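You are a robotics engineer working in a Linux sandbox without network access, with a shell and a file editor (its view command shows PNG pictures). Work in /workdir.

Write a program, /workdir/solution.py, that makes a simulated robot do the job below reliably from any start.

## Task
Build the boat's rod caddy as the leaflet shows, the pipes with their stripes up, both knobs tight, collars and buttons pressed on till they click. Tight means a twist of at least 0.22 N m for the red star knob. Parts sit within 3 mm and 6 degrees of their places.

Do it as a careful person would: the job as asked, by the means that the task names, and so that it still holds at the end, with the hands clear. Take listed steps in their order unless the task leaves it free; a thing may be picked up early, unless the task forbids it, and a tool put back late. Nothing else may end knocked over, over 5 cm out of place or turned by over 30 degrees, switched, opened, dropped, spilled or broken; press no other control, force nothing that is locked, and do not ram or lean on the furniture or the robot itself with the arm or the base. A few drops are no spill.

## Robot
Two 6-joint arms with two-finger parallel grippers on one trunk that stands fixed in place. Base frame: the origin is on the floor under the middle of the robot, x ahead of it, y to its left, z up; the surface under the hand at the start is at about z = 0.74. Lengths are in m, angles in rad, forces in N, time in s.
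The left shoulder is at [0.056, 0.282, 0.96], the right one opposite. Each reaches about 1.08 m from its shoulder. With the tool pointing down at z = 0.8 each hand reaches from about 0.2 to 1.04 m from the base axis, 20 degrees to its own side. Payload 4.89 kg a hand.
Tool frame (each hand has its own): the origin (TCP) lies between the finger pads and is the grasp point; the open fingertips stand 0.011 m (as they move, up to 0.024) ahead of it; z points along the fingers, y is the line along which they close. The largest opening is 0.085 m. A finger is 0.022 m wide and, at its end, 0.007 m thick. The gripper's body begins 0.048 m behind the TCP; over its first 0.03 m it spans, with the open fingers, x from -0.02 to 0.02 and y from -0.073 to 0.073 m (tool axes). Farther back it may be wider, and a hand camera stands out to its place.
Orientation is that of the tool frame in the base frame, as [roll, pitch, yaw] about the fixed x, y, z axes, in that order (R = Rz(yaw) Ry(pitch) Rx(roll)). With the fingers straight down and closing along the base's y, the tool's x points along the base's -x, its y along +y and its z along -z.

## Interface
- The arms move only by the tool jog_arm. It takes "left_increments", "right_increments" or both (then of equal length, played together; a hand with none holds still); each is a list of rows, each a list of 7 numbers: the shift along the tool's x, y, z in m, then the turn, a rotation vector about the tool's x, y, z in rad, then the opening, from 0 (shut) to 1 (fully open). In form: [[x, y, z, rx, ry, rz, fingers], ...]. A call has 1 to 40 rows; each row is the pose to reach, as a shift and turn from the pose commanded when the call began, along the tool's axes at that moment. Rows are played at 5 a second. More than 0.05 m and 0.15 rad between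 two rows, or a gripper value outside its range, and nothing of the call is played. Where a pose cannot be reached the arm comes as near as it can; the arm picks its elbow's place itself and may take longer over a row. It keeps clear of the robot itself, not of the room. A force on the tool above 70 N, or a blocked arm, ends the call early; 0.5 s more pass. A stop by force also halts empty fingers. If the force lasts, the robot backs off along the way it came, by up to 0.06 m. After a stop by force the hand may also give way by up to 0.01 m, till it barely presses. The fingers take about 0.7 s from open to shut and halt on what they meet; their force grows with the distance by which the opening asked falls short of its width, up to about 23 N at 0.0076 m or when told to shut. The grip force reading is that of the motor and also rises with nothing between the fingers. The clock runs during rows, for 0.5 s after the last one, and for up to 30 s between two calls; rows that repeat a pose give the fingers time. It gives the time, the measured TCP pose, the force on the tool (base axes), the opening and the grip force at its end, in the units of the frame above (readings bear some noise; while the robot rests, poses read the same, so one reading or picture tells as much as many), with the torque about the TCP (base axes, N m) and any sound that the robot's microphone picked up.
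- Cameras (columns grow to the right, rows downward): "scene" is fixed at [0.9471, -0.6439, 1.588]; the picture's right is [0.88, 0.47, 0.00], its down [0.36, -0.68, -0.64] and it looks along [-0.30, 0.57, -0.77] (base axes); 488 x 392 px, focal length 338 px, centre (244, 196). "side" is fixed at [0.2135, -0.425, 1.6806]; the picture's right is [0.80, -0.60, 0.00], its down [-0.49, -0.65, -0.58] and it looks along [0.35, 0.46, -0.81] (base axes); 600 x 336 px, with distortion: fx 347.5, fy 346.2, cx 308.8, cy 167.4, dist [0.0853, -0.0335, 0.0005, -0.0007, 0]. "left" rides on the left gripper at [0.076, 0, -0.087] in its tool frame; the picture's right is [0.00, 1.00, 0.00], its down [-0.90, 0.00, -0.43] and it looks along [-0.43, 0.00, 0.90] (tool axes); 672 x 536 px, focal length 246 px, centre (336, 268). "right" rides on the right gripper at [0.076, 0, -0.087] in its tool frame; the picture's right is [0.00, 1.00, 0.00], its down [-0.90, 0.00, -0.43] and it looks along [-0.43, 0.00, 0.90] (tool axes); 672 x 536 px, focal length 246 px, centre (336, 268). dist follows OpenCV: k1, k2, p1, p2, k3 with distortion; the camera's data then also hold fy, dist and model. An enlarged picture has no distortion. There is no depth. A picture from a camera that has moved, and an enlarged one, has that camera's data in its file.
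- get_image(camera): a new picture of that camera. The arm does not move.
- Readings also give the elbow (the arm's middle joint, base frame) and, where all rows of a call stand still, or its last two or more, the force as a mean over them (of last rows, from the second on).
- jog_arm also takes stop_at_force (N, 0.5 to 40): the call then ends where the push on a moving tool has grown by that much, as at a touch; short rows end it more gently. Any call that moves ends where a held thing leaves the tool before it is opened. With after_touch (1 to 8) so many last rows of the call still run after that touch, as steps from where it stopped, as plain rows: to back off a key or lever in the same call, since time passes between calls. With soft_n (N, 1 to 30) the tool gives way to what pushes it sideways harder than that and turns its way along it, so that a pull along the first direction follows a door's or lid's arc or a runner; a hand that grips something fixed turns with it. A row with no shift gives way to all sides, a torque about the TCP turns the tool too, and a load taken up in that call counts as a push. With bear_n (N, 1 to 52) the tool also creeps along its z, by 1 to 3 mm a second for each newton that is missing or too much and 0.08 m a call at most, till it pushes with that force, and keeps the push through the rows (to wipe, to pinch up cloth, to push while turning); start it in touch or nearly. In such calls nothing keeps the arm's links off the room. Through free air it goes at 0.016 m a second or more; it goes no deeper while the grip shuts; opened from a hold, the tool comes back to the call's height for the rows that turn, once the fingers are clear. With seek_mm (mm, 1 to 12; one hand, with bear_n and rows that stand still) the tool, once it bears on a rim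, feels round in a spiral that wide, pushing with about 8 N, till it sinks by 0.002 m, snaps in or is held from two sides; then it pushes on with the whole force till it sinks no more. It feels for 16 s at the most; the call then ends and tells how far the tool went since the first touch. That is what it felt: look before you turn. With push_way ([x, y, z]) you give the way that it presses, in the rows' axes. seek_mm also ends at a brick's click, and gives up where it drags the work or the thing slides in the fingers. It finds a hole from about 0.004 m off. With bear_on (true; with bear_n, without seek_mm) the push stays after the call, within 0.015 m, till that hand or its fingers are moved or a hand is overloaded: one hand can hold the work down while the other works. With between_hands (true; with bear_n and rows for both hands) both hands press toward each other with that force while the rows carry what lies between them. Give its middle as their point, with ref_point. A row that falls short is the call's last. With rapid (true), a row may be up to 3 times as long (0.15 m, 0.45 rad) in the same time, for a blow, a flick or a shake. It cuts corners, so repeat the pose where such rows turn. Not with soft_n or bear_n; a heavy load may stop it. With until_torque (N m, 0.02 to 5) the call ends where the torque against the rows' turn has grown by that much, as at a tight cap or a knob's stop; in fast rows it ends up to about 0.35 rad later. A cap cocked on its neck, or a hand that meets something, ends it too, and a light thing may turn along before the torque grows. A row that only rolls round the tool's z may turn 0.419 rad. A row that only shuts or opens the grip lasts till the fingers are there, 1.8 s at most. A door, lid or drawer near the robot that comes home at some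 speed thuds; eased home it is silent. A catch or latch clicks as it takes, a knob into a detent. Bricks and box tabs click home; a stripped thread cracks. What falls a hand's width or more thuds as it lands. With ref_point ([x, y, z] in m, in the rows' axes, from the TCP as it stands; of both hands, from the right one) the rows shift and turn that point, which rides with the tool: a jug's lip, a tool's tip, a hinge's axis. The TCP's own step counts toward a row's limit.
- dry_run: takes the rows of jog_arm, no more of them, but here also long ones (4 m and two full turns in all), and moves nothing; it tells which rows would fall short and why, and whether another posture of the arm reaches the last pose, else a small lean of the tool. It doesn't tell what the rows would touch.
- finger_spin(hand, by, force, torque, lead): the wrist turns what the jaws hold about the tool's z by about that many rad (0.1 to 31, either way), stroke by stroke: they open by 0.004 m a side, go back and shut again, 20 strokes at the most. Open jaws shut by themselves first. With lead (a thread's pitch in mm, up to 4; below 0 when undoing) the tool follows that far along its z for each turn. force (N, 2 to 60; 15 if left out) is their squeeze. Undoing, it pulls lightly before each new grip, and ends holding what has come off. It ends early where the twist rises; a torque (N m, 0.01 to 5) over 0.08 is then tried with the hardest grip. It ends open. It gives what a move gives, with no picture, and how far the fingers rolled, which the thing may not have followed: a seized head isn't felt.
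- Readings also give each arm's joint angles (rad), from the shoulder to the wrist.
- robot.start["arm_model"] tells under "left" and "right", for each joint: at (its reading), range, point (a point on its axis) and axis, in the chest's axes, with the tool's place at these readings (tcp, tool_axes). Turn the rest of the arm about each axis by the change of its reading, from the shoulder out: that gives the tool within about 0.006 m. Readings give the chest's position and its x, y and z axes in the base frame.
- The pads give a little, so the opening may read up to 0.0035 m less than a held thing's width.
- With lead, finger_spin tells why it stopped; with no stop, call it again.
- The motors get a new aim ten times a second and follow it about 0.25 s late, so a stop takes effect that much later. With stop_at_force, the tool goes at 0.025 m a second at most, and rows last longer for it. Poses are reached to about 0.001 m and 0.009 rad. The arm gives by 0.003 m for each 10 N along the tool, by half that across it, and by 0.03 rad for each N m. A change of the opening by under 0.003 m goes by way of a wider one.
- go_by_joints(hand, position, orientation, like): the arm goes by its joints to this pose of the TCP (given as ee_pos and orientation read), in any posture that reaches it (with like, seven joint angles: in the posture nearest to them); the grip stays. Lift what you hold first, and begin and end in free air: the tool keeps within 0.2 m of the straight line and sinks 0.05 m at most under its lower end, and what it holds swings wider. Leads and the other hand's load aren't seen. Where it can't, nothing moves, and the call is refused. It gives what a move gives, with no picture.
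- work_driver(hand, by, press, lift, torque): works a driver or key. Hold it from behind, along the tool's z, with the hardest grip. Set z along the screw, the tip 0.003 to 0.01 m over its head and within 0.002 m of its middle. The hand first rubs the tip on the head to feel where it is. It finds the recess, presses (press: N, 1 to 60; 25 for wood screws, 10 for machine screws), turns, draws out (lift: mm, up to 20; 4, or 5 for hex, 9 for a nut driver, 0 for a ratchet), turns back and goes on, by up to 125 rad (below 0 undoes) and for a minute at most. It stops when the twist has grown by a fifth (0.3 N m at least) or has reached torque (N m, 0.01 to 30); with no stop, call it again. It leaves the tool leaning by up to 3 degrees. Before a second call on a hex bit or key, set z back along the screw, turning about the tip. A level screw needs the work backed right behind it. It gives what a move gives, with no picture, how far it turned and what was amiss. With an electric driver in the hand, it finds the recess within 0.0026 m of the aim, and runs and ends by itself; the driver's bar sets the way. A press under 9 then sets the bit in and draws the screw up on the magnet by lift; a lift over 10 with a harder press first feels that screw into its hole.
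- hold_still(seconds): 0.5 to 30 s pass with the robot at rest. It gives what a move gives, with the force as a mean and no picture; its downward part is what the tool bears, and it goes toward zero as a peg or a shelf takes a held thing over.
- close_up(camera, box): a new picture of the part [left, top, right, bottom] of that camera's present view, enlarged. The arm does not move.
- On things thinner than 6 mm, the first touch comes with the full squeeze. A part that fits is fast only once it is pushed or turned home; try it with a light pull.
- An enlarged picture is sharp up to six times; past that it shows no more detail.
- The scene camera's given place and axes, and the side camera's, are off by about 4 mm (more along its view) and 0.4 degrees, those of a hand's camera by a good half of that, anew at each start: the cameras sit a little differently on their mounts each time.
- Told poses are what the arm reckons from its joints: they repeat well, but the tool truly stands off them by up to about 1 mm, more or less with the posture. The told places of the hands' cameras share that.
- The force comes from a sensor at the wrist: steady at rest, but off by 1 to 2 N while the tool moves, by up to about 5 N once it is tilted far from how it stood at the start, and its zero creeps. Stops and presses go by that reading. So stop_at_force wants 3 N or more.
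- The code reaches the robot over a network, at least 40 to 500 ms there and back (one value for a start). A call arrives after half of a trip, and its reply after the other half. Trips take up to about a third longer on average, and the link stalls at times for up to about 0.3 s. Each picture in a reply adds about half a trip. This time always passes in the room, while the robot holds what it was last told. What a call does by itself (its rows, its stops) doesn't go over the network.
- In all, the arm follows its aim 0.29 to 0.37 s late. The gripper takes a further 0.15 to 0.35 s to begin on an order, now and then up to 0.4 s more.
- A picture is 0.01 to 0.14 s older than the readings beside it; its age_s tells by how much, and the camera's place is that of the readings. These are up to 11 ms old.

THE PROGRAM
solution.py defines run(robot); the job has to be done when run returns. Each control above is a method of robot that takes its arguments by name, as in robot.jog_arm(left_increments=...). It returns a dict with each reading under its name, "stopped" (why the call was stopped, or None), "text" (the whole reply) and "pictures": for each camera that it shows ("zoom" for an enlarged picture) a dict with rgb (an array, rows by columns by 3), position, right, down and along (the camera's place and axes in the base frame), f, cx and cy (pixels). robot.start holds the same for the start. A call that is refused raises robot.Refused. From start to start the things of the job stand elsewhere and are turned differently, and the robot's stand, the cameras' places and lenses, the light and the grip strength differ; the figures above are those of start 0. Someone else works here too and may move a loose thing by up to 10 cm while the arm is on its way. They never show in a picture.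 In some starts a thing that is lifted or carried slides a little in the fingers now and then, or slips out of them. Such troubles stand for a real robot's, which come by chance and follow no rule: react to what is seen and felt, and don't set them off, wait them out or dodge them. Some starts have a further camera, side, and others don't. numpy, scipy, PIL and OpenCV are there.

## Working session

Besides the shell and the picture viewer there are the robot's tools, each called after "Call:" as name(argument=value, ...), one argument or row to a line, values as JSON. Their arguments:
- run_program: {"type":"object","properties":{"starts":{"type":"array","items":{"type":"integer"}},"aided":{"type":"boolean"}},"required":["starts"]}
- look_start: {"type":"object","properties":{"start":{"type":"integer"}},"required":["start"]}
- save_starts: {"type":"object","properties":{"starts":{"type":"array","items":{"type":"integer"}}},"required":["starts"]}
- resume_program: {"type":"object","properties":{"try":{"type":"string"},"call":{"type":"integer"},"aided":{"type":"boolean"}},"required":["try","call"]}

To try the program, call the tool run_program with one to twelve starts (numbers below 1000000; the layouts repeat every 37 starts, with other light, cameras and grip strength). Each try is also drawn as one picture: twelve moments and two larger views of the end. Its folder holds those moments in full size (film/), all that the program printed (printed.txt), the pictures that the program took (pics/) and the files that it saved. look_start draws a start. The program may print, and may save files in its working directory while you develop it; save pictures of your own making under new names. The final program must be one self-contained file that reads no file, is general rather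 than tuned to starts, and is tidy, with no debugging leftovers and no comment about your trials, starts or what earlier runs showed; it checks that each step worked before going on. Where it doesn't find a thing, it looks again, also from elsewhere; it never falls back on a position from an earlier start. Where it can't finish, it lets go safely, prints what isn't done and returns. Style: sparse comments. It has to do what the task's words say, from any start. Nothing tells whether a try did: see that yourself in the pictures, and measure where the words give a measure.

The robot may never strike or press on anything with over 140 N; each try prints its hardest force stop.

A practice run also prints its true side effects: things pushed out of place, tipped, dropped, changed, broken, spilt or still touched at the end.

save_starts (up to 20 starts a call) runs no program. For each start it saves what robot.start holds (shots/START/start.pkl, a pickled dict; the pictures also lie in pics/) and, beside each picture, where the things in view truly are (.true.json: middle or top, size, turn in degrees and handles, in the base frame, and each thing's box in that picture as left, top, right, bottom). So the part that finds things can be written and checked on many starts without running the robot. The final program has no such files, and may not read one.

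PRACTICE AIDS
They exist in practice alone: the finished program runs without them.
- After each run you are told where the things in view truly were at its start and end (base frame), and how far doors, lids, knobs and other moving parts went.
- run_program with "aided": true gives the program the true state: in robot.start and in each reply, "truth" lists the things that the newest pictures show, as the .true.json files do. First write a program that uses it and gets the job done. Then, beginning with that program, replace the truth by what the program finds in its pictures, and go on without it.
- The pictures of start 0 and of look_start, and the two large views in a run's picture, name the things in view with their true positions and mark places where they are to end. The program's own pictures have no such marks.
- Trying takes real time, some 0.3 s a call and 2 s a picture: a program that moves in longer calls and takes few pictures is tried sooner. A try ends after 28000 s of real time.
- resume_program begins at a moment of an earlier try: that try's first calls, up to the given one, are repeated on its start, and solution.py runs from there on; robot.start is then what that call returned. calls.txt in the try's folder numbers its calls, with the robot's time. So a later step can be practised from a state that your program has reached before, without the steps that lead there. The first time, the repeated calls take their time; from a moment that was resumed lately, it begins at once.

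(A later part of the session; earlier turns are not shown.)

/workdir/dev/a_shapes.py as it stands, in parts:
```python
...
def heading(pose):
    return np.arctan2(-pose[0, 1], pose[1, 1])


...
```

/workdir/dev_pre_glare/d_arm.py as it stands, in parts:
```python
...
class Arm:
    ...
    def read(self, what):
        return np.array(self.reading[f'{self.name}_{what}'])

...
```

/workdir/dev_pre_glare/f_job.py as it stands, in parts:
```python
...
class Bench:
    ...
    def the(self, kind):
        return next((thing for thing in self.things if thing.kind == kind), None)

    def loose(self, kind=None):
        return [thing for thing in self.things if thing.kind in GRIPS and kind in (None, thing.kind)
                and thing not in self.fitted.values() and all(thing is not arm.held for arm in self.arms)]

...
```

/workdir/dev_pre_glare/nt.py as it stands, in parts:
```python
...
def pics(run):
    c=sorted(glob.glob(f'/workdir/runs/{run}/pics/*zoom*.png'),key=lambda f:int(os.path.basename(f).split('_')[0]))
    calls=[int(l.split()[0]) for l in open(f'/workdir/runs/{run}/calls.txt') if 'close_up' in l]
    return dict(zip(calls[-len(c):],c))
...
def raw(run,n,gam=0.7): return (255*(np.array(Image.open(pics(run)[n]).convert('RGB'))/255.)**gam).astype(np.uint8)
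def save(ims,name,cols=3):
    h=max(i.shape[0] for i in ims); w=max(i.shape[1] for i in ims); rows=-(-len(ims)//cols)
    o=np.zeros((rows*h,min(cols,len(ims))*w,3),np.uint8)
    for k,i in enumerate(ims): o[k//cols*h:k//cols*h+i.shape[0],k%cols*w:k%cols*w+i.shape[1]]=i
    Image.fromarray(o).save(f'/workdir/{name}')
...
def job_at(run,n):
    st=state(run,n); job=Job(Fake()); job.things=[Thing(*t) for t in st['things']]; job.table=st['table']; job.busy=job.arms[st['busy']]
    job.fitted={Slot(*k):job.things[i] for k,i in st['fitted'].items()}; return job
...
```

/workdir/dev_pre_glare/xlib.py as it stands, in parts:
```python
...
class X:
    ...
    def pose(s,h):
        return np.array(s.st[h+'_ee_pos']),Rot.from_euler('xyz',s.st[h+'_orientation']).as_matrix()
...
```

```bash
cd /workdir && sed -n 311,620p dev/f_job.py; cat dev/z_dbg.py dev/build.py
```

```text
        """Takes up a part. Returns False, with the hand still empty, if it turns out to rest in another way."""
        arm, part, hold = plan.arm, plan.part, plan.hold
        self.use(arm)
        arm.asked = arm.gape = hold.gape
        low = self.clear_of(part, stance_of(spun(part.pose, hold.turn) @ hold.tool), 0.03)
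        rise = min(ABOVE_ALL - low[2], arm.ceiling(low))
        self.go(arm, raised(low, max(rise, 0)))
        if rise > 0:
            self.wary_look(arm, WHOLE_BOX)
            if not arm.creep(poses_of(low)[0]):
                raise Trouble(f'the hand met something over the {part.kind}')
        view = self.wary_look(arm, box_for(part.kind))
        before = part.pose #DBG
        if part.kind not in ('post', 'yoke') and (turned := rests_otherwise(view, part, self.things)):
            say('TROUBLE other way up', part.kind) #DBG
            part.pose = turned.pose
            return False
        quality = track([view], part, self.things)
        note(view, 'above', self, q=quality, d=step_between(before, part.pose) * 1e3) #DBG
        if quality < BORNE_OUT:
            self.things.remove(part)
            raise Trouble(f'the {part.kind} is no longer there')
        part.pose = arm.origin = spun(part.pose, hold.turn)
        tool = part.pose @ hold.tool
        arm.settle(shifted(tool, UP * (low[2] - tool[2, 3])), MM, 2)
        if not arm.creep(tool):
            raise Trouble(f'the fingers met something on the way to the {part.kind}')
        arm.fingers(0)
        say('   gripped', arm.opening, arm.read('grasp_force'), step_between(tool, arm.pose) * 1e3) #DBG
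        if abs(arm.opening - hold.width) > (0.0045 if stands(part) else 0.008):
            raise Trouble(f'the {part.kind} is not well in the fingers')
        arm.held, arm.width, self.surprises = part, arm.opening, 0
        arm.in_hand = np.linalg.inv(nudged(hold.tool, step_between(tool, arm.pose) * [1, 0, 1, 0, 1, 0]))
        if not arm.play([shifted(arm.aim, UP * rise) for rise in (0.002, 0.005, 0.009, 0.013)], stop_at_force=15):
            self.release(arm)
            raise Trouble(f'the {part.kind} is stuck')
        return True

    def release(self, arm):
        """Lets go and rises clear."""
        part, arm.held = arm.held, None
        arm.fingers(arm.gape if part.kind == 'yoke' else max(arm.gape - 0.004, arm.width + 0.008))
        arm.aim = arm.pose
        above = poses_of(self.clear_of(part, stance_of(arm.pose), 0.025))[0]
        arm.play([shifted(arm.aim, UP * 0.003)] + arm.line(above, 0.015)[1:] + [above])

    def lower(self, arm, to, force, slow_at=()):
        """Lowers the held part till its foot is at a height or it meets something, slowly near the given heights."""
        foot = (arm.aim @ arm.in_hand)[2, 3]
        heights = [foot]
        while heights[-1] > to:
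            slow = any(-0.003 < heights[-1] - height < 0.007 for height in (to + 0.002, *slow_at))
            heights.append(max(heights[-1] - (0.001 if slow else 0.005), to))
        arm.play([shifted(arm.aim, UP * (height - foot)) for height in heights[1:] + heights[-1:]], stop_at_force=force)
        say('   lowered', round((arm.held.pose[2, 3] - to) * 1e3, 1), arm.read('wrist_force'), arm.read('moment'), bool(arm.reading['stopped']), arm.clicked) #DBG

    def set_down(self, arm, goal):
        part = arm.held
        self.go(arm, raised(stance_of(goal @ np.linalg.inv(arm.in_hand)), HOVER + 0.006), 0)
        self.see_held(arm, arm.look(box_for(part.kind)))
        arm.settle(shifted(goal, UP * 0.008) @ np.linalg.inv(arm.in_hand), MM, 1)
        self.lower(arm, goal[2, 3] - 0.005, 3)
        self.release(arm)
        part.pose = goal

    def see_held(self, arm, view):
        """Fits how the part lies in the fingers: as it was taken, unless the picture shows that it has slid."""
        part = arm.held
        before = arm.pose @ arm.in_hand
        pivot = upright(*apply(arm.pose, UP * (fingertip(arm.opening) - 0.008)), heading(arm.pose))
        turn = 0 if like_turns(part.kind) is ALL_ROUND else 0.02
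        near, best, enough = grid((0.002, 0.0004), (0.0008, 0.0004)), (0, before), 0.75
        slid = grid((0.01, 0.0005), z=(0.018, 0.001), pitch=(0.21, 0.03))
        stages = [(near, 0, 0), (near, 0.01, 0.02), (slid, 0.01, 0.02)]
        if part.kind == 'button':
            # Held by its thin cap, it may be cocked to either side.
            cocked = [(near + [0, 0, 0, side, 0, 0], 0.05, 0.02) for side in (0.2, -0.2)]
            stages, enough = [stages[0], *cocked, (grid((0.005, 0.0005), z=(0.008, 0.001)), 0.05, 0.02)], 0.65
        for steps, roll, pitch in stages:
            part.pose = before
            search([view], [part], self.things, pivot, steps)
            quality = refine([view], [part], self.things, pivot, (0.002, 0.0006, 0.0005, roll, pitch, turn))
            say('      stage', quality) #DBG
            if quality > max(best[0] + 0.1, BORNE_OUT):
                best = quality, part.pose
            if best[0] > enough:
                break
        part.pose = best[1]
        arm.in_hand = np.linalg.inv(arm.pose) @ part.pose
        note(view, 'held', self, q=best[0], d=step_between(pivot, part.pose @ np.linalg.inv(before) @ pivot) * 1e3) #DBG

    def aim_for(self, arm, slot):
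        """Looks at the held part and its slot. Returns the pose in which it is to end."""
        view = arm.look(box_for(slot.kind))
        if not self.locate_caddy([view]):
            raise Trouble('the caddy is not where it was')
        self.see_held(arm, view)
        seat = self.seat(slot)
        if slot.kind == 'collar':
            pipe = next(part for other, part in self.fitted.items() if other.kind == 'pipe' and other.y == slot.y)
            refine([view], [pipe], self.things, pipe.pose, (0.0003, 0.0003, 0, 0.005, 0.005, 0))
            seat = shifted(seat, (apply(pipe.pose, UP * pipe.shape.height) - seat[:3, 3]) * [1, 1, 0])
        return spun(seat, heading(arm.held.pose) - heading(seat) if slot.kind == 'knob'
                    else nearest_turn(slot.kind, arm.held.pose, seat))

    def insert(self, arm, slot):
        """Brings the held part into its slot, feeling about where it meets a rim."""
        part, drop = arm.held, (slot.entry - slot.z) * MM
        seat = self.aim_for(arm, slot)
        rims = [seat[2, 3] + drop] + [seat[2, 3] + 0.0235] * (slot.kind == 'pipe')
        slack = {'button': 0.006, 'collar': 0.008, 'knob': drop + 0.002}.get(slot.kind, 0.003)
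        height = drop + 0.004
        for attempt, offset in enumerate(FEELING):
            goal = shifted(seat, [*offset, height])
            if height < drop - 0.02:
                # Already in the upper hole: swing the foot about it.
                swing = np.r_[0, 0, 0, offset[1], -offset[0], 0] / (drop - height)
                goal = move_about(frame(seat[:3, 3] + UP * (drop - 0.006)), swing) @ shifted(seat, UP * height)
            arm.settle(goal @ np.linalg.inv(arm.in_hand))
            say('   settled', step_between(goal, part.pose) * 1e3) #DBG
            self.lower(arm, seat[2, 3] - 0.002, 5 if slot.kind == 'knob' else 11, rims)
            height = part.pose[2, 3] - seat[2, 3]
            if height < slack:
                return
            height += 0.003
            if attempt in (0, 4):
                arm.play([shifted(arm.aim, UP * 0.003)] * 2)
                seat = self.aim_for(arm, slot)
        raise Trouble(f'the {slot.kind} does not go in')

    def press(self, arm, depth, force):
        arm.play([shifted(arm.aim, -UP * down) for down in np.arange(0.0007, depth, 0.0007)], stop_at_force=force)
        say('   pressed', arm.pose[2, 3] * 1e3, arm.read('wrist_force'), arm.clicked) #DBG

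    def press_home(self, arm, part):
        """Presses on a part's top with the fingertips."""
        arm.asked = opening = 0.045 if part.kind == 'collar' else 0.004
        top = apply(part.pose, UP * part.shape.height)
        tools = poses_of([[*top[:2], top[2] + fingertip(opening) + 0.006, yaw, 0, 0] for yaw in ALL_ROUND])
        costs = awkwardness(arm, tools, 0.02, [thing for thing in self.things if thing is not part], opening)
        if costs.min() < np.inf:
            tool = tools[np.argmin(costs + 0.1 * abs(wrap(ALL_ROUND - heading(arm.pose))))]
            self.go(arm, raised(stance_of(tool), 0.014), 0)
            arm.settle(tool, MM / 2, 2)
            self.press(arm, 0.027, 40)
            arm.aim = arm.pose
            arm.play(arm.line(poses_of(self.clear_of(part, stance_of(tool), 0.025))[0], 0.015))

    def tighten(self, arm, zero):
        """Turns on in small steps till the wrist bears the twist. Returns the greatest twist that it felt."""
        twist = 0
        for _ in range(20):
            arm.turn(0.1, 0.06)
            twist = max(twist, arm.read('moment')[2] - zero)
            say('   tighten', arm.roll, zero, arm.read('moment'), arm.read('wrist_force'), arm.opening) #DBG
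            if twist > TIGHT:
                arm.turn(0.1, 0.06)
                break
        return twist

    def screw(self, arm, slot):
        """Runs the held knob down its stud with a light grip and tightens it. Returns whether it is tight."""
        knob, lobe, tight = arm.held, np.pi / 5, False
        left, arm.held = knob.pose[2, 3] - self.seat(slot)[2, 3], None
        for _ in range(16):
            first = arm.roll
            free = arm.turn(2.9 - first, until_torque=0.12)
            say('   stroke', round(arm.roll - first, 2), arm.pose[:3, 3] * 1e3, arm.read('wrist_force'), arm.read('moment'), arm.opening, free) #DBG
            sunk = np.clip((arm.roll - first) / (2 * np.pi) * THREAD_LEAD, 0, max(left, 0))
            left -= sunk
            arm.fingers(arm.width + 0.009)
            arm.turn(-((arm.roll + 2.9) // lobe) * lobe)
            arm.play([shifted(arm.aim, -UP * sunk)])
            zero = arm.read('moment')[2]
            arm.fingers(arm.width - 0.003 if free else 0)
            if tight := not free and self.tighten(arm, zero) > TIGHT_ENOUGH:
                break
        arm.held = knob
        return tight

    def is_seated(self, views, part, slot):
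        quality, _ = self.in_slot(views, part, slot)
        error = part.pose[:3, 3] - self.seat(slot)[:3, 3]
        note(views[-1], 'seated', self, q=quality, d=error * 1e3) #DBG
        return quality > 0.4 and np.hypot(*error[:2]) < 0.0025 and abs(error[2]) < 0.004

    def fit(self, slot, plan):
        arm, part = plan.arm, plan.part
        say(f'== {slot.kind} {slot.y} {arm.name} cost {plan.cost:.2f}', stance_of(spun(part.pose, plan.hold.turn) @ plan.hold.tool), stance_of(plan.goal @ plan.hold.tool)[3:]) #DBG
        if not self.pick(plan):
            return
        self.go(arm, raised(stance_of(plan.goal @ np.linalg.inv(arm.in_hand)), self.place_of(slot).drop + HOVER), 0)
        arm.clicked, clicks = False, slot.kind in ('button', 'collar')
        self.insert(arm, slot)
        if clicks and not arm.clicked:
            self.press(arm, 0.012, 20 if slot.kind == 'button' else 12)
        fast = slot.kind != 'knob' or self.screw(arm, slot)
        self.release(arm)
        for _ in range(2):
            if clicks and not arm.clicked:
                self.press_home(arm, part)
        view = arm.look(box_for(slot.kind))
        self.locate_caddy([view])
        seated = self.is_seated([view], part, slot)
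        say('   RESULT', arm.clicked if clicks else fast, seated) #DBG
        if not (arm.clicked if clicks else fast and seated):
            raise Trouble(f'the {slot.kind} is not home')
        part.pose = spun(self.seat(slot), heading(part.pose) - heading(self.seat(slot)))
        self.fitted[slot], self.troubles = part, 0

    def empty_hand(self):
        """Puts back what the working hand holds, and raises it."""
        arm = self.busy
        arm.aim = arm.pose
        if arm.held:
            try:
                if not arm.creep(shifted(arm.aim, UP * min(0.03, arm.ceiling(stance_of(arm.pose)))), 15):
                    raise Trouble(f'the {arm.held.kind} is stuck')
                self.set_down(arm, arm.origin)
            except Trouble:
                if arm.held:
                    arm.aim = arm.pose
                    self.lower(arm, TABLE - 0.005, 3)
                    self.release(arm)
        elif arm.gape:
            arm.fingers(min(arm.opening + 0.012, max(arm.gape, arm.opening)))
        arm.aim = arm.pose
        arm.play(arm.line(shifted(arm.aim, UP * min(0.08, arm.ceiling(stance_of(arm.pose))))))

    def build(self):
        self.survey()
        scenario(self) #DBG
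        mishap = False
        for _ in range(70):
            if not self.open_slots():
                return
            try:
                if mishap:
                    self.empty_hand()
                    self.look_again([self.busy.look(WHOLE_BOX)])
                    mishap = False
                checkpoint(self) #DBG
                part, slot, plan = self.choose(self.open_slots())
                if plan:
                    self.fit(slot, plan)
                else:
                    self.make_way(part, slot)
            except Surprise:
                say('TROUBLE moved') #DBG
                self.surprises, mishap = self.surprises + 1, True
            except Trouble as trouble:
                say('TROUBLE', trouble) #DBG
                self.troubles, mishap = self.troubles + 1, True
                if self.troubles > 6:
                    raise

    def inspect(self):
        """Looks the caddy over. Returns the slots whose parts are not there; a collar vouches for its pipe."""
        arm, views = self.busy, []
        arm.asked, (x, y, _) = WIDEST, self.the('base').pose[:3, 3]
        for aside in (0.1, -0.1):
            self.go(arm, [*arm.towards([x - 0.14, y + aside * arm.side]), 1.05, 0, 0.1, 0], 1.05)
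            views.append(arm.look(FAR_BOX))
        self.locate_caddy(views, 0.012)
        shares = {slot: colour_share(views, part, self.things) for slot, part in self.fitted.items()
                  if slot.kind != 'pipe'}
        say('inspect', [(s.kind, v and round(v, 2)) for s, v in shares.items()]) #DBG
        return [slot for slot, share in shares.items() if share is not None and share < 0.25]

    def finish(self):
        """Lets go, looks the work over, takes the hands away and tells what is not done."""
        undone = [slot for step in STEPS for slot in step if slot not in self.fitted]
        try:
            if undone and self.busy:
                self.empty_hand()
            if self.fitted:
                undone += self.inspect()
            if self.busy:
                self.park(self.busy)
        except Trouble as trouble:
            print('While clearing away:', trouble)
        if undone:
            print('Not done:', ', '.join(f'{slot.kind} at {slot.y:+g} mm' for slot in undone))


def run(robot):
    robot = Traced(robot) #DBG
    job = Job(robot)
    job = restore(job, robot) #DBG
    try:
        job.build()
    except Trouble as trouble:
        print('Stopped:', trouble)
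    finally: #DBG
        dump() #DBG
    job.finish()
    dump() #DBG


import pickle, time as _time
np.set_printoptions(precision=2, suppress=True, linewidth=200)
_LOG, _TXT, _ROBOT = [], [], [None]
def DEBUG(found, tried):
    say('   best_of', len(tried), [(t.kind, round(q, 2), np.round(footing(t)[:3, 3], 3).tolist(), round(t.pose[2, 2], 1)) for q, t in found], 'next', np.array(sorted([q for q, t in tried], reverse=True)[len(found):len(found) + 2]))
def DEBUG2(t, s): say('   support', t.kind, round(t.pose[2, 2], 1), np.array(s))
def say(*a):
    line = f"#{_ROBOT[0].n} " + ' '.join(str(np.round(x, 4)) if isinstance(x, float) else str(x) for x in a)
    _TXT.append(line)
    open('log.txt', 'a').write(line + '\n')
def note(view, tag, job, **k):
    _LOG.append(dict(n=view.n, tag=tag, cam=view.camera, f=view.f, centre=view.centre, tool=view.tool, opening=job.busy.opening,
                     things=[(t.kind, t.pose.copy()) for t in job.things], held=job.things.index(job.busy.held) if job.busy.held in job.things else None))
    say('   ' + tag, *[f'{a}={np.round(b, 2)}' for a, b in k.items()])
def checkpoint(job):
    st = dict(things=[(t.kind, t.pose) for t in job.things], fitted={tuple(s): job.things.index(t) for s, t in job.fitted.items()},
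              table=job.table, busy=job.arms.index(job.busy), arms=[(a.aim, a.asked, a.mount, a.table_colour) for a in job.arms])
    pickle.dump(st, open(f'state_{_ROBOT[0].n}.pkl', 'wb')); say('checkpoint', 't', job.busy.reading['t'])
def restore(job, robot):
    _ROBOT[0] = robot
    if RESUME:
        import base64, zlib
        st = pickle.loads(zlib.decompress(base64.b64decode(RESUME)))
        job.things = [Thing(*t) for t in st['things']]; job.fitted = {next(s for step in STEPS for s in step if (s.kind, s.y) == (k[0], k[2])): job.things[i] for k, i in st['fitted'].items()}
        job.table = st['table'].astype(np.float32); job.busy = job.arms[st['busy']]
        for a, v in zip(job.arms, st['arms']): a.aim, a.asked, a.mount, a.table_colour = v
    return job
def dump():
    pickle.dump(_LOG, open('notes.pkl', 'wb'))
class Traced:
    def __init__(self, robot): self.r, self.start, self.n = robot, robot.start, RESUME_AT
    def __getattr__(self, name):
        if name == 'Refused': return self.r.Refused
        def call(**k):
            r = getattr(self.r, name)(**k); self.n += 1
            h = 'left' if 'left_increments' in k or k.get('camera', k.get('hand')) == 'left' else 'right'
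            rows = k.get(h + '_increments'); o = {a: b for a, b in k.items() if 'increments' not in a and a != 'box'}
            line = f"{self.n} t{r.get('t')} {name} {h[0]} {o or ''}"
            if rows and name == 'jog_arm':
                line += f" n{len(rows)} {np.round(np.array(rows[-1]) * [1e3, 1e3, 1e3, 1, 1, 1, 85], 2)} -> {np.round(np.array(r[h + '_ee_pos']) * 1e3, 1)} F{r[h + '_wrist_force']} M{r[h + '_moment']} w{r[h + '_grip_width']} g{r[h + '_grasp_force']}"
            line += ' '.join([''] + [l for l in r['text'].split('\n') if l.startswith('heard')] + [str(r['stopped'] or '')[:110]])
            open('trace.txt', 'a').write(line + '\n')
            return r
        return call
"""python3 dev/build.py [final | runs/X CALL]"""
import sys,glob,pickle,base64,zlib,re
s=''.join(open(f).read() for f in sorted(glob.glob('/workdir/dev/[a-h]_*.py')))
if sys.argv[1:]==['final']:
    s=''.join(l for l in s.splitlines(True) if '#DBG' not in l)
else:
    r=None
    if len(sys.argv)>2:
        st=pickle.load(open(f'{sys.argv[1]}/state_{sys.argv[2]}.pkl','rb')); st['table']=st['table'].astype('float16'); r=base64.b64encode(zlib.compress(pickle.dumps(st))).decode()
    s+=open('/workdir/dev/z_dbg.py').read()+open('/workdir/dev/scenario.py').read()+f'RESUME = {r!r}\nRESUME_AT = {sys.argv[2] if r else 0}\n'
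open('/workdir/solution.py','w').write(s); compile(s,'s','exec')
```

```bash
cd /workdir && ls runs | tr '\n' ' '; echo; ls runs/025_start79; head -c 2500 runs/025_start79/log.txt; cat dev/dv.py; cat dev/sub.py dev/stat.py
```

```text
002_start0 003_start0 004_start0 005_start0 006_start0 007_start0 008_start0 009_start0 010_start0 011_start0 012_start0 013_start0 014_start0 014_start1 014_start10 014_start12 014_start14 014_start15 014_start19 014_start2 014_start3 014_start5 014_start6 014_start8 015_start0 016_start1 016_start2 016_start3 016_start5 017_start1 018_start0 018_start1 018_start2 018_start3 019_start10 019_start11 019_start12 019_start13 019_start14 019_start15 019_start16 019_start4 019_start6 019_start7 019_start8 019_start9 020_start37 020_start38 020_start39 020_start40 020_start42 020_start54 020_start55 020_start56 021_start14 021_start41 021_start43 021_start44 021_start45 021_start46 021_start47 021_start48 021_start49 021_start51 021_start52 021_start53 022_start52 023_start52 024_start52 025_start52 025_start74 025_start75 025_start76 025_start77 025_start78 025_start79 025_start87 025_start89 025_start91 025_start92 025_start93 
calls.txt
film
film.png
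log.txt
notes.pkl
pics
printed.txt
solution.py
state_117.pkl
state_121.pkl
state_154.pkl
state_167.pkl
state_171.pkl
state_189.pkl
state_218.pkl
state_247.pkl
state_276.pkl
state_305.pkl
state_334.pkl
state_363.pkl
state_52.pkl
state_57.pkl
state_88.pkl
trace.txt
#7    best_of 1 [('base', np.float64(1.0), [0.717, 0.093, 0.74], np.float64(1.0))] next []
#7    best_of 1 [('yoke', np.float64(0.99), [0.839, 0.113, 0.74], np.float64(1.0))] next []
#26    best_of 1 [('base', np.float64(0.96), [0.72, 0.091, 0.74], np.float64(1.0))] next []
#26    best_of 1 [('yoke', np.float64(1.0), [0.842, 0.112, 0.74], np.float64(1.0))] next []
#26    best_of 1 [('base', np.float64(0.96), [0.72, 0.091, 0.74], np.float64(1.0))] next []
#26    best_of 1 [('yoke', np.float64(1.0), [0.842, 0.112, 0.74], np.float64(1.0))] next []
#26 mounts [-0.73  2.74  1.33 -1.67 -1.75  2.62] [ 0.2   1.25  3.06  5.9  -1.73  0.72]
#26    best_of 16 [('leaflet', np.float64(0.83), [1.027, 0.167, 0.74], np.float64(0.5))] next [0.59 0.59]
#26    best_of 16 [('pipe', np.float64(0.95), [0.785, 0.471, 0.74], np.float64(1.0)), ('pipe', np.float64(0.89), [0.584, 0.203, 0.74], np.float64(1.0)), ('pipe', np.float64(0.8), [0.576, 0.137, 0.74], np.float64(1.0))] next [0.89 0.8 ]
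#26    best_of 1 [('sheath', np.float64(0.95), [0.934, -0.312, 0.74], np.float64(1.0))] next []
#26    best_of 4 [('lure', np.float64(0.67), [0.643, -0.277, 0.74], np.float64(1.0))] next [0.67 0.11]
#26    best_of 8 [('cup', np.float64(1.1), [0.649, -0.191, 0.74], np.float64(1.0)), ('cup', np.float64(0.86), [0.926, -0.199, 0.74], np.float64(1.0))] next [0.31 0.24]
#26    best_of 12 [('collar', np.float64(0.97), [0.818, 0.393, 0.74], np.float64(1.0)), ('collar', np.float64(0.94), [0.643, 0.401, 0.74], np.float64(1.0)), ('collar', np.float64(0.83), [0.657, 0.535, 0.74], np.float64(1.0))] next [0.31 0.29]
#26    best_of 2 [('post', np.float64(0.98), [0.798, -0.265, 0.74], np.float64(1.0)), ('post', np.float64(0.94), [0.62, -0.01, 0.74], np.float64(1.0))] next []
#26    best_of 9 [('knob', np.float64(0.73), [0.855, -0.151, 0.74], np.float64(1.0))] next [0.49 0.17]
#26    best_of 4 [] next [0.24 0.23]
#26 lacking {'cup': 1, 'knob': 1, 'button': 3}
#32    caddy q=0.83 d=[ 0.13 -0.39  0.05  0.    0.    1.36]
#32    best_of 0 [] next []
#32    best_of 7 [] next [0.27 0.26]
#32    best_of 19 [] next [0.3  0.24]
#32 lacking {'cup': 1, 'knob': 1, 'button': 3}
#39    caddy q=0.92 d=[-0.04  0.15  0.08  0.    0.    0.24]
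#39    best_of 0 [] next []
#39    best_of 8 [] next [0.27 0.26]
#39    best_of 19 [] next [0.52 0.38]
#39 lacking {'cup': 1, 'knob': 1, 'button': 3}
#45    caddy q=0.95 d=[-0.06  0.03 -0.08  0.    0.    0.07]
#45    best_of 0 [] next []
#45    best_of 8 [] next [0.27 0.26]
#45    best_of 19 import sys,pickle,os,numpy as np,cv2
sys.path.insert(0,'/workdir/dev')
from mont import montage
import glob
exec(''.join(open(f).read() for f in sorted(glob.glob('/workdir/dev/[a-h]_*.py'))))
np.set_printoptions(precision=2,suppress=True,linewidth=170)
def mkview(e,mount=np.zeros(6)):
    h=e['cam'];st=e['st']
    v=View(e['pic'],frame(st[h+'_ee_pos'],Rotation.from_euler('xyz',st[h+'_orientation']).as_matrix()),st[h+'_grip_width'],mount); v.raw=e['pic']['rgb']; return v
def ld(r): return pickle.load(open(glob.glob(f'/workdir/runs/{r}_*/log.pkl')[0],'rb'))
def draw(v,things,others=(),S=2,crop=None,gam=0.6,hand=False):
    im=cv2.resize((255*(v.raw/255.)**gam).astype(np.uint8),None,fx=S,fy=S,interpolation=cv2.INTER_CUBIC)
    for t in things:
        loc,n=v.edges(t,list(others)+list(things))
        for p in (v.project(loc)+0.5)*S-0.5: cv2.circle(im,tuple(int(round(a)) for a in p),1,(255,0,255) if t.kind!='base' else (0,255,255),-1)
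    if hand is not False:
        for s in v.hand.solids:
            px=((v.project(apply(v.tool if hand is True else hand,s))+0.5)*S).astype(np.int32); cv2.polylines(im,[cv2.convexHull(px)],True,(0,255,0),1)
    if crop:
        t=things[0]; c=((v.project(apply(t.pose,np.array([0,0,t.shape.height*0.6])))+0.5)*S).astype(int); c=np.clip(c,crop,np.array(im.shape[1::-1])-crop)
        im=im[c[1]-crop:c[1]+crop,c[0]-crop:c[0]+crop]
    return im
KN={'butt cup':'cup','pipe':'pipe','post':'post','yoke':'yoke','sheath':'sheath','lure':'lure','collar':'collar','button':'button'}
def truth_things(T):
    out=[]
    for t in T:
        k=[v for n,v in KN.items() if n in t['name']]
        if k: out.append(Thing(k[0],upright(*t['centre'][:2],t['foot_top_z'][0],np.radians(t['yaw']+90))))
    return out
STARTS=[0,1,2,3,5,6,8,10,12,14,15,19]
def sv(s):
    return pickle.load(open(f'/workdir/runs/014_start{s}/log.pkl','rb')),truth_things(pickle.load(open(f'/workdir/runs/014_start{s}/truth.pkl','rb')))
G=np.array([(x,y,.74) for x in np.arange(.62,1.0,.01) for y in np.arange(-.3,.6,.01)])
DEBUG=DEBUG2=lambda *a:0
PAL=np.array([(140,90,60),(70,45,30),(60,60,60),(230,230,230),(0,0,0),(0,0,255),(0,160,0),(255,255,0),(200,255,0),(255,140,0),(255,0,0),(255,200,255)],np.uint8)
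def svv(s):
    L,T=sv(s); V=[]
    for cam in('left','right'):
        vs=[mkview(e) for e in L if e['cam']==cam]
        tab=np.median(np.vstack([v.sample(v.rgb,v.project(G[v.sees(G,[])])) for v in vs[:3]]),0)
        for v in vs: v.name_colours(tab)
        V+=vs
    return V,T
def sub(f,a,b,n=1):
    f='/workdir/dev/'+f; s=open(f).read(); assert a in s,(f,a); open(f,'w').write(s.replace(a,b,n))

def cut(f,x,y,new):
    s=open('/workdir/dev/'+f).read(); i=s.index(x); j=s.index(y,i); open('/workdir/dev/'+f,'w').write(s[:i]+new+s[j:])
a,b,c,d,e,f='a_shapes.py','b_view.py','c_find.py','d_arm.py','e_plan.py','f_job.py'
"""python3 dev/stat.py RUNPREFIX: one line per start: attempts per part (. = first go), flags"""
import sys,glob,re,os
for d in sorted(glob.glob(f'/workdir/runs/{sys.argv[1]}_*'),key=lambda d:int(d.split('start')[1])):
    L=open(d+'/log.txt').read().split('\n'); out=[]; ev=[]; k=None
    for l in L:
        if ' == ' in l: k=l.split()[2]; n=0
        if 'lowered' in l and k: n+=1
        if 'RESULT' in l:
            bad='False' in l
            if n>1 or bad: out.append(f"{k}{l.split()[0]}x{n}"+('!'+l.split('RESULT')[1].replace('alse','').replace('rue','').replace(' ','') if bad else ''))
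            k=None
        if 'TROUBLE' in l or 'relocate' in l or ' found ' in l: ev.append(re.sub(r'\s+',' ',l.replace('TROUBLE ',''))[:75]); k=None
    T=open(d+'/trace.txt').read(); F=[max(abs(float(x)) for x in m.split(',')) for m in re.findall(r'F\[([^\]]*)\]',T)]
    print(os.path.basename(d),'fits',sum('RESULT' in l for l in L),'snaps',T.count('snap'),'thud',T.count('thud'),'maxF',max(F),' '.join(out)); [print('     ',e) for e in ev]
    p=open(d+'/printed.txt').read().strip()
    if 'Not' in p or 'Error' in p: print('     PRINTED',p[-400:])
```

```bash
cd /workdir && cat runs/025_start79/printed.txt | head -40; sed -n '/#42[0-9] /,$p' runs/025_start75/log.txt | cut -c1-260 | head -70
```

```text
Stopped: no button is to be seen
Not done: button at +12.5 mm, button at -62.5 mm, cup at +125 mm, cup at +50 mm, cup at -25 mm, post at +200 mm, post at -200 mm, yoke at +0 mm, knob at +200 mm, knob at -200 mm, sheath at -80 mm, lure at -135 mm, pipe at +125 mm, pipe at +50 mm, pipe at -25 mm, collar at +125 mm, collar at +50 mm, collar at -25 mm, button at +87.5 mm
#421    support pipe 1.0 [53. 29. -1.]
#421    above q=0.85 d=[-0.26 -0.54  0.    0.    0.    0.  ]
#424    gripped 0.0416 25.6 [-0.32  0.16 -0.46 -1.98 -4.87 -3.66]
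#428    caddy q=0.89 d=[-0.27 -0.23  0.6   0.    0.    0.  ]
#428       stage 0.6947
#428       stage 0.6903
#428       stage 0.5372
#428    held q=0.69 d=[ 0.04  1.15 -0.07  0.   -0.   -0.  ]
#431    settled [-0.51  0.14  0.44  0.37  4.99 -0.33]
#432    lowered 2.0 [-0.8  0.3  5.2] [-0.03  0.03 -0.04] False False
#435    caddy q=0.88 d=[0.19 0.53 0.06 0.   0.   0.06]
#435    seated q=0.87 d=[ 0.   -0.02  1.56]
#435    RESULT True True
#435 checkpoint t 982.5
#435 == pipe -25 left cost 3.24 [ 0.7   0.41  0.88  0.52 -0.42 -0.  ] [-1.57 -0.42 -0.  ]
#437    support pipe 1.0 [46.66 24.   -1.  ]
#437    above q=0.8 d=[ 0.44 -0.3   0.    0.    0.    0.  ]
#440    gripped 0.0419 25.4 [ 0.29  0.01 -0.08 -1.03 -1.88  3.66]
#442 TROUBLE the pipe left the fingers
#451    caddy q=0.86 d=[-0.23  0.13  0.28  0.    0.   -0.04]
#451 gone pipe [0.71 0.3  0.93]
#451 gone collar [0.6  0.51 0.74]
#451    best_of 35 [('pipe', np.float64(0.84), [0.779, 0.492, 0.739], np.float64(-0.0))] next [0.66 0.52]
#451    best_of 13 [] next [0.44 0.26]
#451 lacking {'collar': 1}
#458    caddy q=0.9 d=[ 0.07 -0.45 -0.14  0.    0.    0.23]
#458    best_of 8 [] next [0.25 0.21]
#458 lacking {'collar': 1}
#464    caddy q=0.89 d=[-0.04 -0.06 -0.35  0.    0.   -0.18]
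#464    best_of 9 [] next [0.32 0.32]
#464 lacking {'collar': 1}
#471    caddy q=0.88 d=[-0.04  0.04 -0.41  0.    0.    0.03]
#471    best_of 6 [] next [0.51 0.34]
#471 lacking {'collar': 1}
#471 checkpoint t 1071.3
#471 relocate pipe -0.0 1.0 [0.77 0.41] [0.74 0.5 ] left 4.5456
#475    support pipe 0.0 [54.   50.2  -0.02]
#475    above q=1.0 d=[  1.54  -0.25  -0.3   -6.45 -18.67  -0.09]
#478    gripped 0.0412 25.9 [-0.22  0.1   0.56  0.24  4.54 -2.36]
#482       stage 1.0
#482    held q=1.0 d=[ 0.15 -0.01  0.44  0.    0.   -0.  ]
#484    lowered 6.4 [ 0.8 -0.1  0. ] [ 0.11 -0.1  -0.04] True False
#486 checkpoint t 1114.8
#486 == pipe -25 left cost 3.23 [ 0.75  0.5   0.88  0.26 -0.42  0.  ] [-1.57 -0.42  0.  ]
#488    support pipe 1.0 [49.5  25.28 -1.  ]
#488    above q=0.82 d=[ 0.21 -0.48  0.    0.    0.    0.  ]
#491    gripped 0.0419 25.6 [-0.2   0.12 -0.08 -1.08 -1.88  1.1 ]
#494    caddy q=0.9 d=[ 0.1  -0.22  0.45  0.    0.   -0.3 ]
#494       stage 0.677
#494       stage 0.6858
#494       stage 0.505
#494    held q=0.68 d=[-0.6   1.07  0.12  0.    0.   -0.  ]
#497    settled [ 0.89 -0.71  0.26 -5.12 -2.99  0.01]
#498    lowered 2.1 [0.2 0.5 6.1] [ 0.02  0.05 -0.01] False False
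#501    caddy q=0.89 d=[0.14 0.28 0.4  0.   0.   0.37]
#501    seated q=0.79 d=[-0.49 -0.54  1.22]
#501    RESULT True True
#501 checkpoint t 1153.8
#501 == collar 125 left cost 3.97 [0.83 0.54 0.77 0.   0.42 0.  ] [-1.31  0.42  0.  ]
#505    support collar 1.0 [ 43.  -14.5  -1. ]
#505    above q=0.77 d=[-0.5   1.29  0.    0.    0.    0.  ]
#508    gripped 0.0553 26.3 [-0.18  0.51 -0.55 -3.43 -1.12  0.37]
#511    caddy q=0.9 d=[-0.33  0.11  0.07  0.    0.   -2.29]
#511       stage 0.6881
#511       stage 0.698
#511       stage 0.4976
#511    held q=0.69 d=[-0.53  0.98  0.06 -0.    0.   -0.  ]
#514    settled [ 0.14 -1.06 -0.32 -5.1  -1.01  0.26]
#515    lowered 1.5 [ 0.6 -0.2  3.2] [ 0.16 -0.14  0.05] False True
#518    caddy q=0.89 d=[ 0.17 -0.22 -0.04  0.    0.    0.32]
```

```bash
cd /workdir && sed -n '438,446p' runs/025_start75/trace.txt | cut -c1-260; cat > /tmp/a.py <<'E'
exec(open('/workdir/dev/nt.py').read())
r='025_start75'
P=pics(r); print([n for n in P if 430<n<460])
ns=[n for n in P if 436<=n<=451]
save([cv2.resize(raw(r,n),(480,384)) for n in ns[:6]],'m.png',3); print(ns)
job=job_at(r,435)
for t in job.loose(): print(t.kind,t.pose[:3,3])
print(job.the('base').pose[:3,3],heading(job.the('base').pose))
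E
python3 /tmp/a.py
```

```text
438 t989.8 jog_arm l  n2 [ 0.08 -0.95 -0.84 -0.    0.    0.   55.  ] -> [699.3 405.  961.2] F[0.1, -0.7, 1.0] M[0.08, -0.02, -0.02] w0.0547 g0.1 
439 t994.1 jog_arm l {'stop_at_force': 6} n18 [-33.39  -0.    74.99  -0.     0.     0.    55.  ] -> [699.2 404.8 879.1] F[-0.5, 0.0, 0.9] M[-0.03, -0.09, 0.05] w0.0547 g0.0 
440 t995.9 jog_arm l  n2 [ 0. -0.  0. -0.  0.  0.  0.] -> [699.1 404.9 879.1] F[-0.7, 0.2, 0.8] M[-0.05, -0.12, 0.06] w0.0419 g25.4 
441 t997.4 jog_arm l {'stop_at_force': 15} n4 [  5.29  -0.   -11.88  -0.     0.     0.     0.  ] -> [698.9 404.9 892.2] F[-0.2, 0.0, -1.1] M[-0.06, 0.01, 0.0] w0.0419 g25.8 
442 t1002.3 jog_arm l  n35 [ 184.86 -306.13  -49.13   -0.85    0.      1.91    0.  ] -> [ 707.   303.5 1068.5] F[-0.1, -0.3, 0.6] M[0.0, -0.05, 0.0] w0.0 g14.3 heard: thud, thud, thud stopped in row 19 (left hand): the held thing left the tool; the commanded p
443 t1003.9 jog_arm l  n2 [ 0.  0.  0. -0. -0. -0. 12.] -> [ 707.   303.3 1067.7] F[-0.4, -0.2, 1.5] M[-0.03, -0.11, 0.01] w0.0121 g0.0 
444 t1005.2 jog_arm l  n3 [ 32.69  -0.12 -73.01   0.     0.    -0.    12.  ] -> [ 706.2  303.6 1147.3] F[-0.8, -0.1, 0.6] M[-0.02, -0.11, -0.02] w0.0121 g0.1 
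445 tNone close_up l {'camera': 'left'} 
446 t1008.6 jog_arm l  n7 [  3.98  77.39 -23.2    0.02  -0.52  -0.1   85.  ] -> [ 719.5  379.4 1170.3] F[-0.2, -0.5, -0.1] M[0.09, -0.07, -0.01] w0.0848 g0.1 
[435, 437, 445, 447, 449, 451, 454, 456, 458]
[437, 445, 447, 449, 451]
pipe [0.7  0.4  0.74]
collar [0.82 0.54 0.74]
collar [0.63 0.38 0.74]
collar [0.6  0.5  0.74]
[0.72 0.09 0.74] -0.0016992589147603117
```

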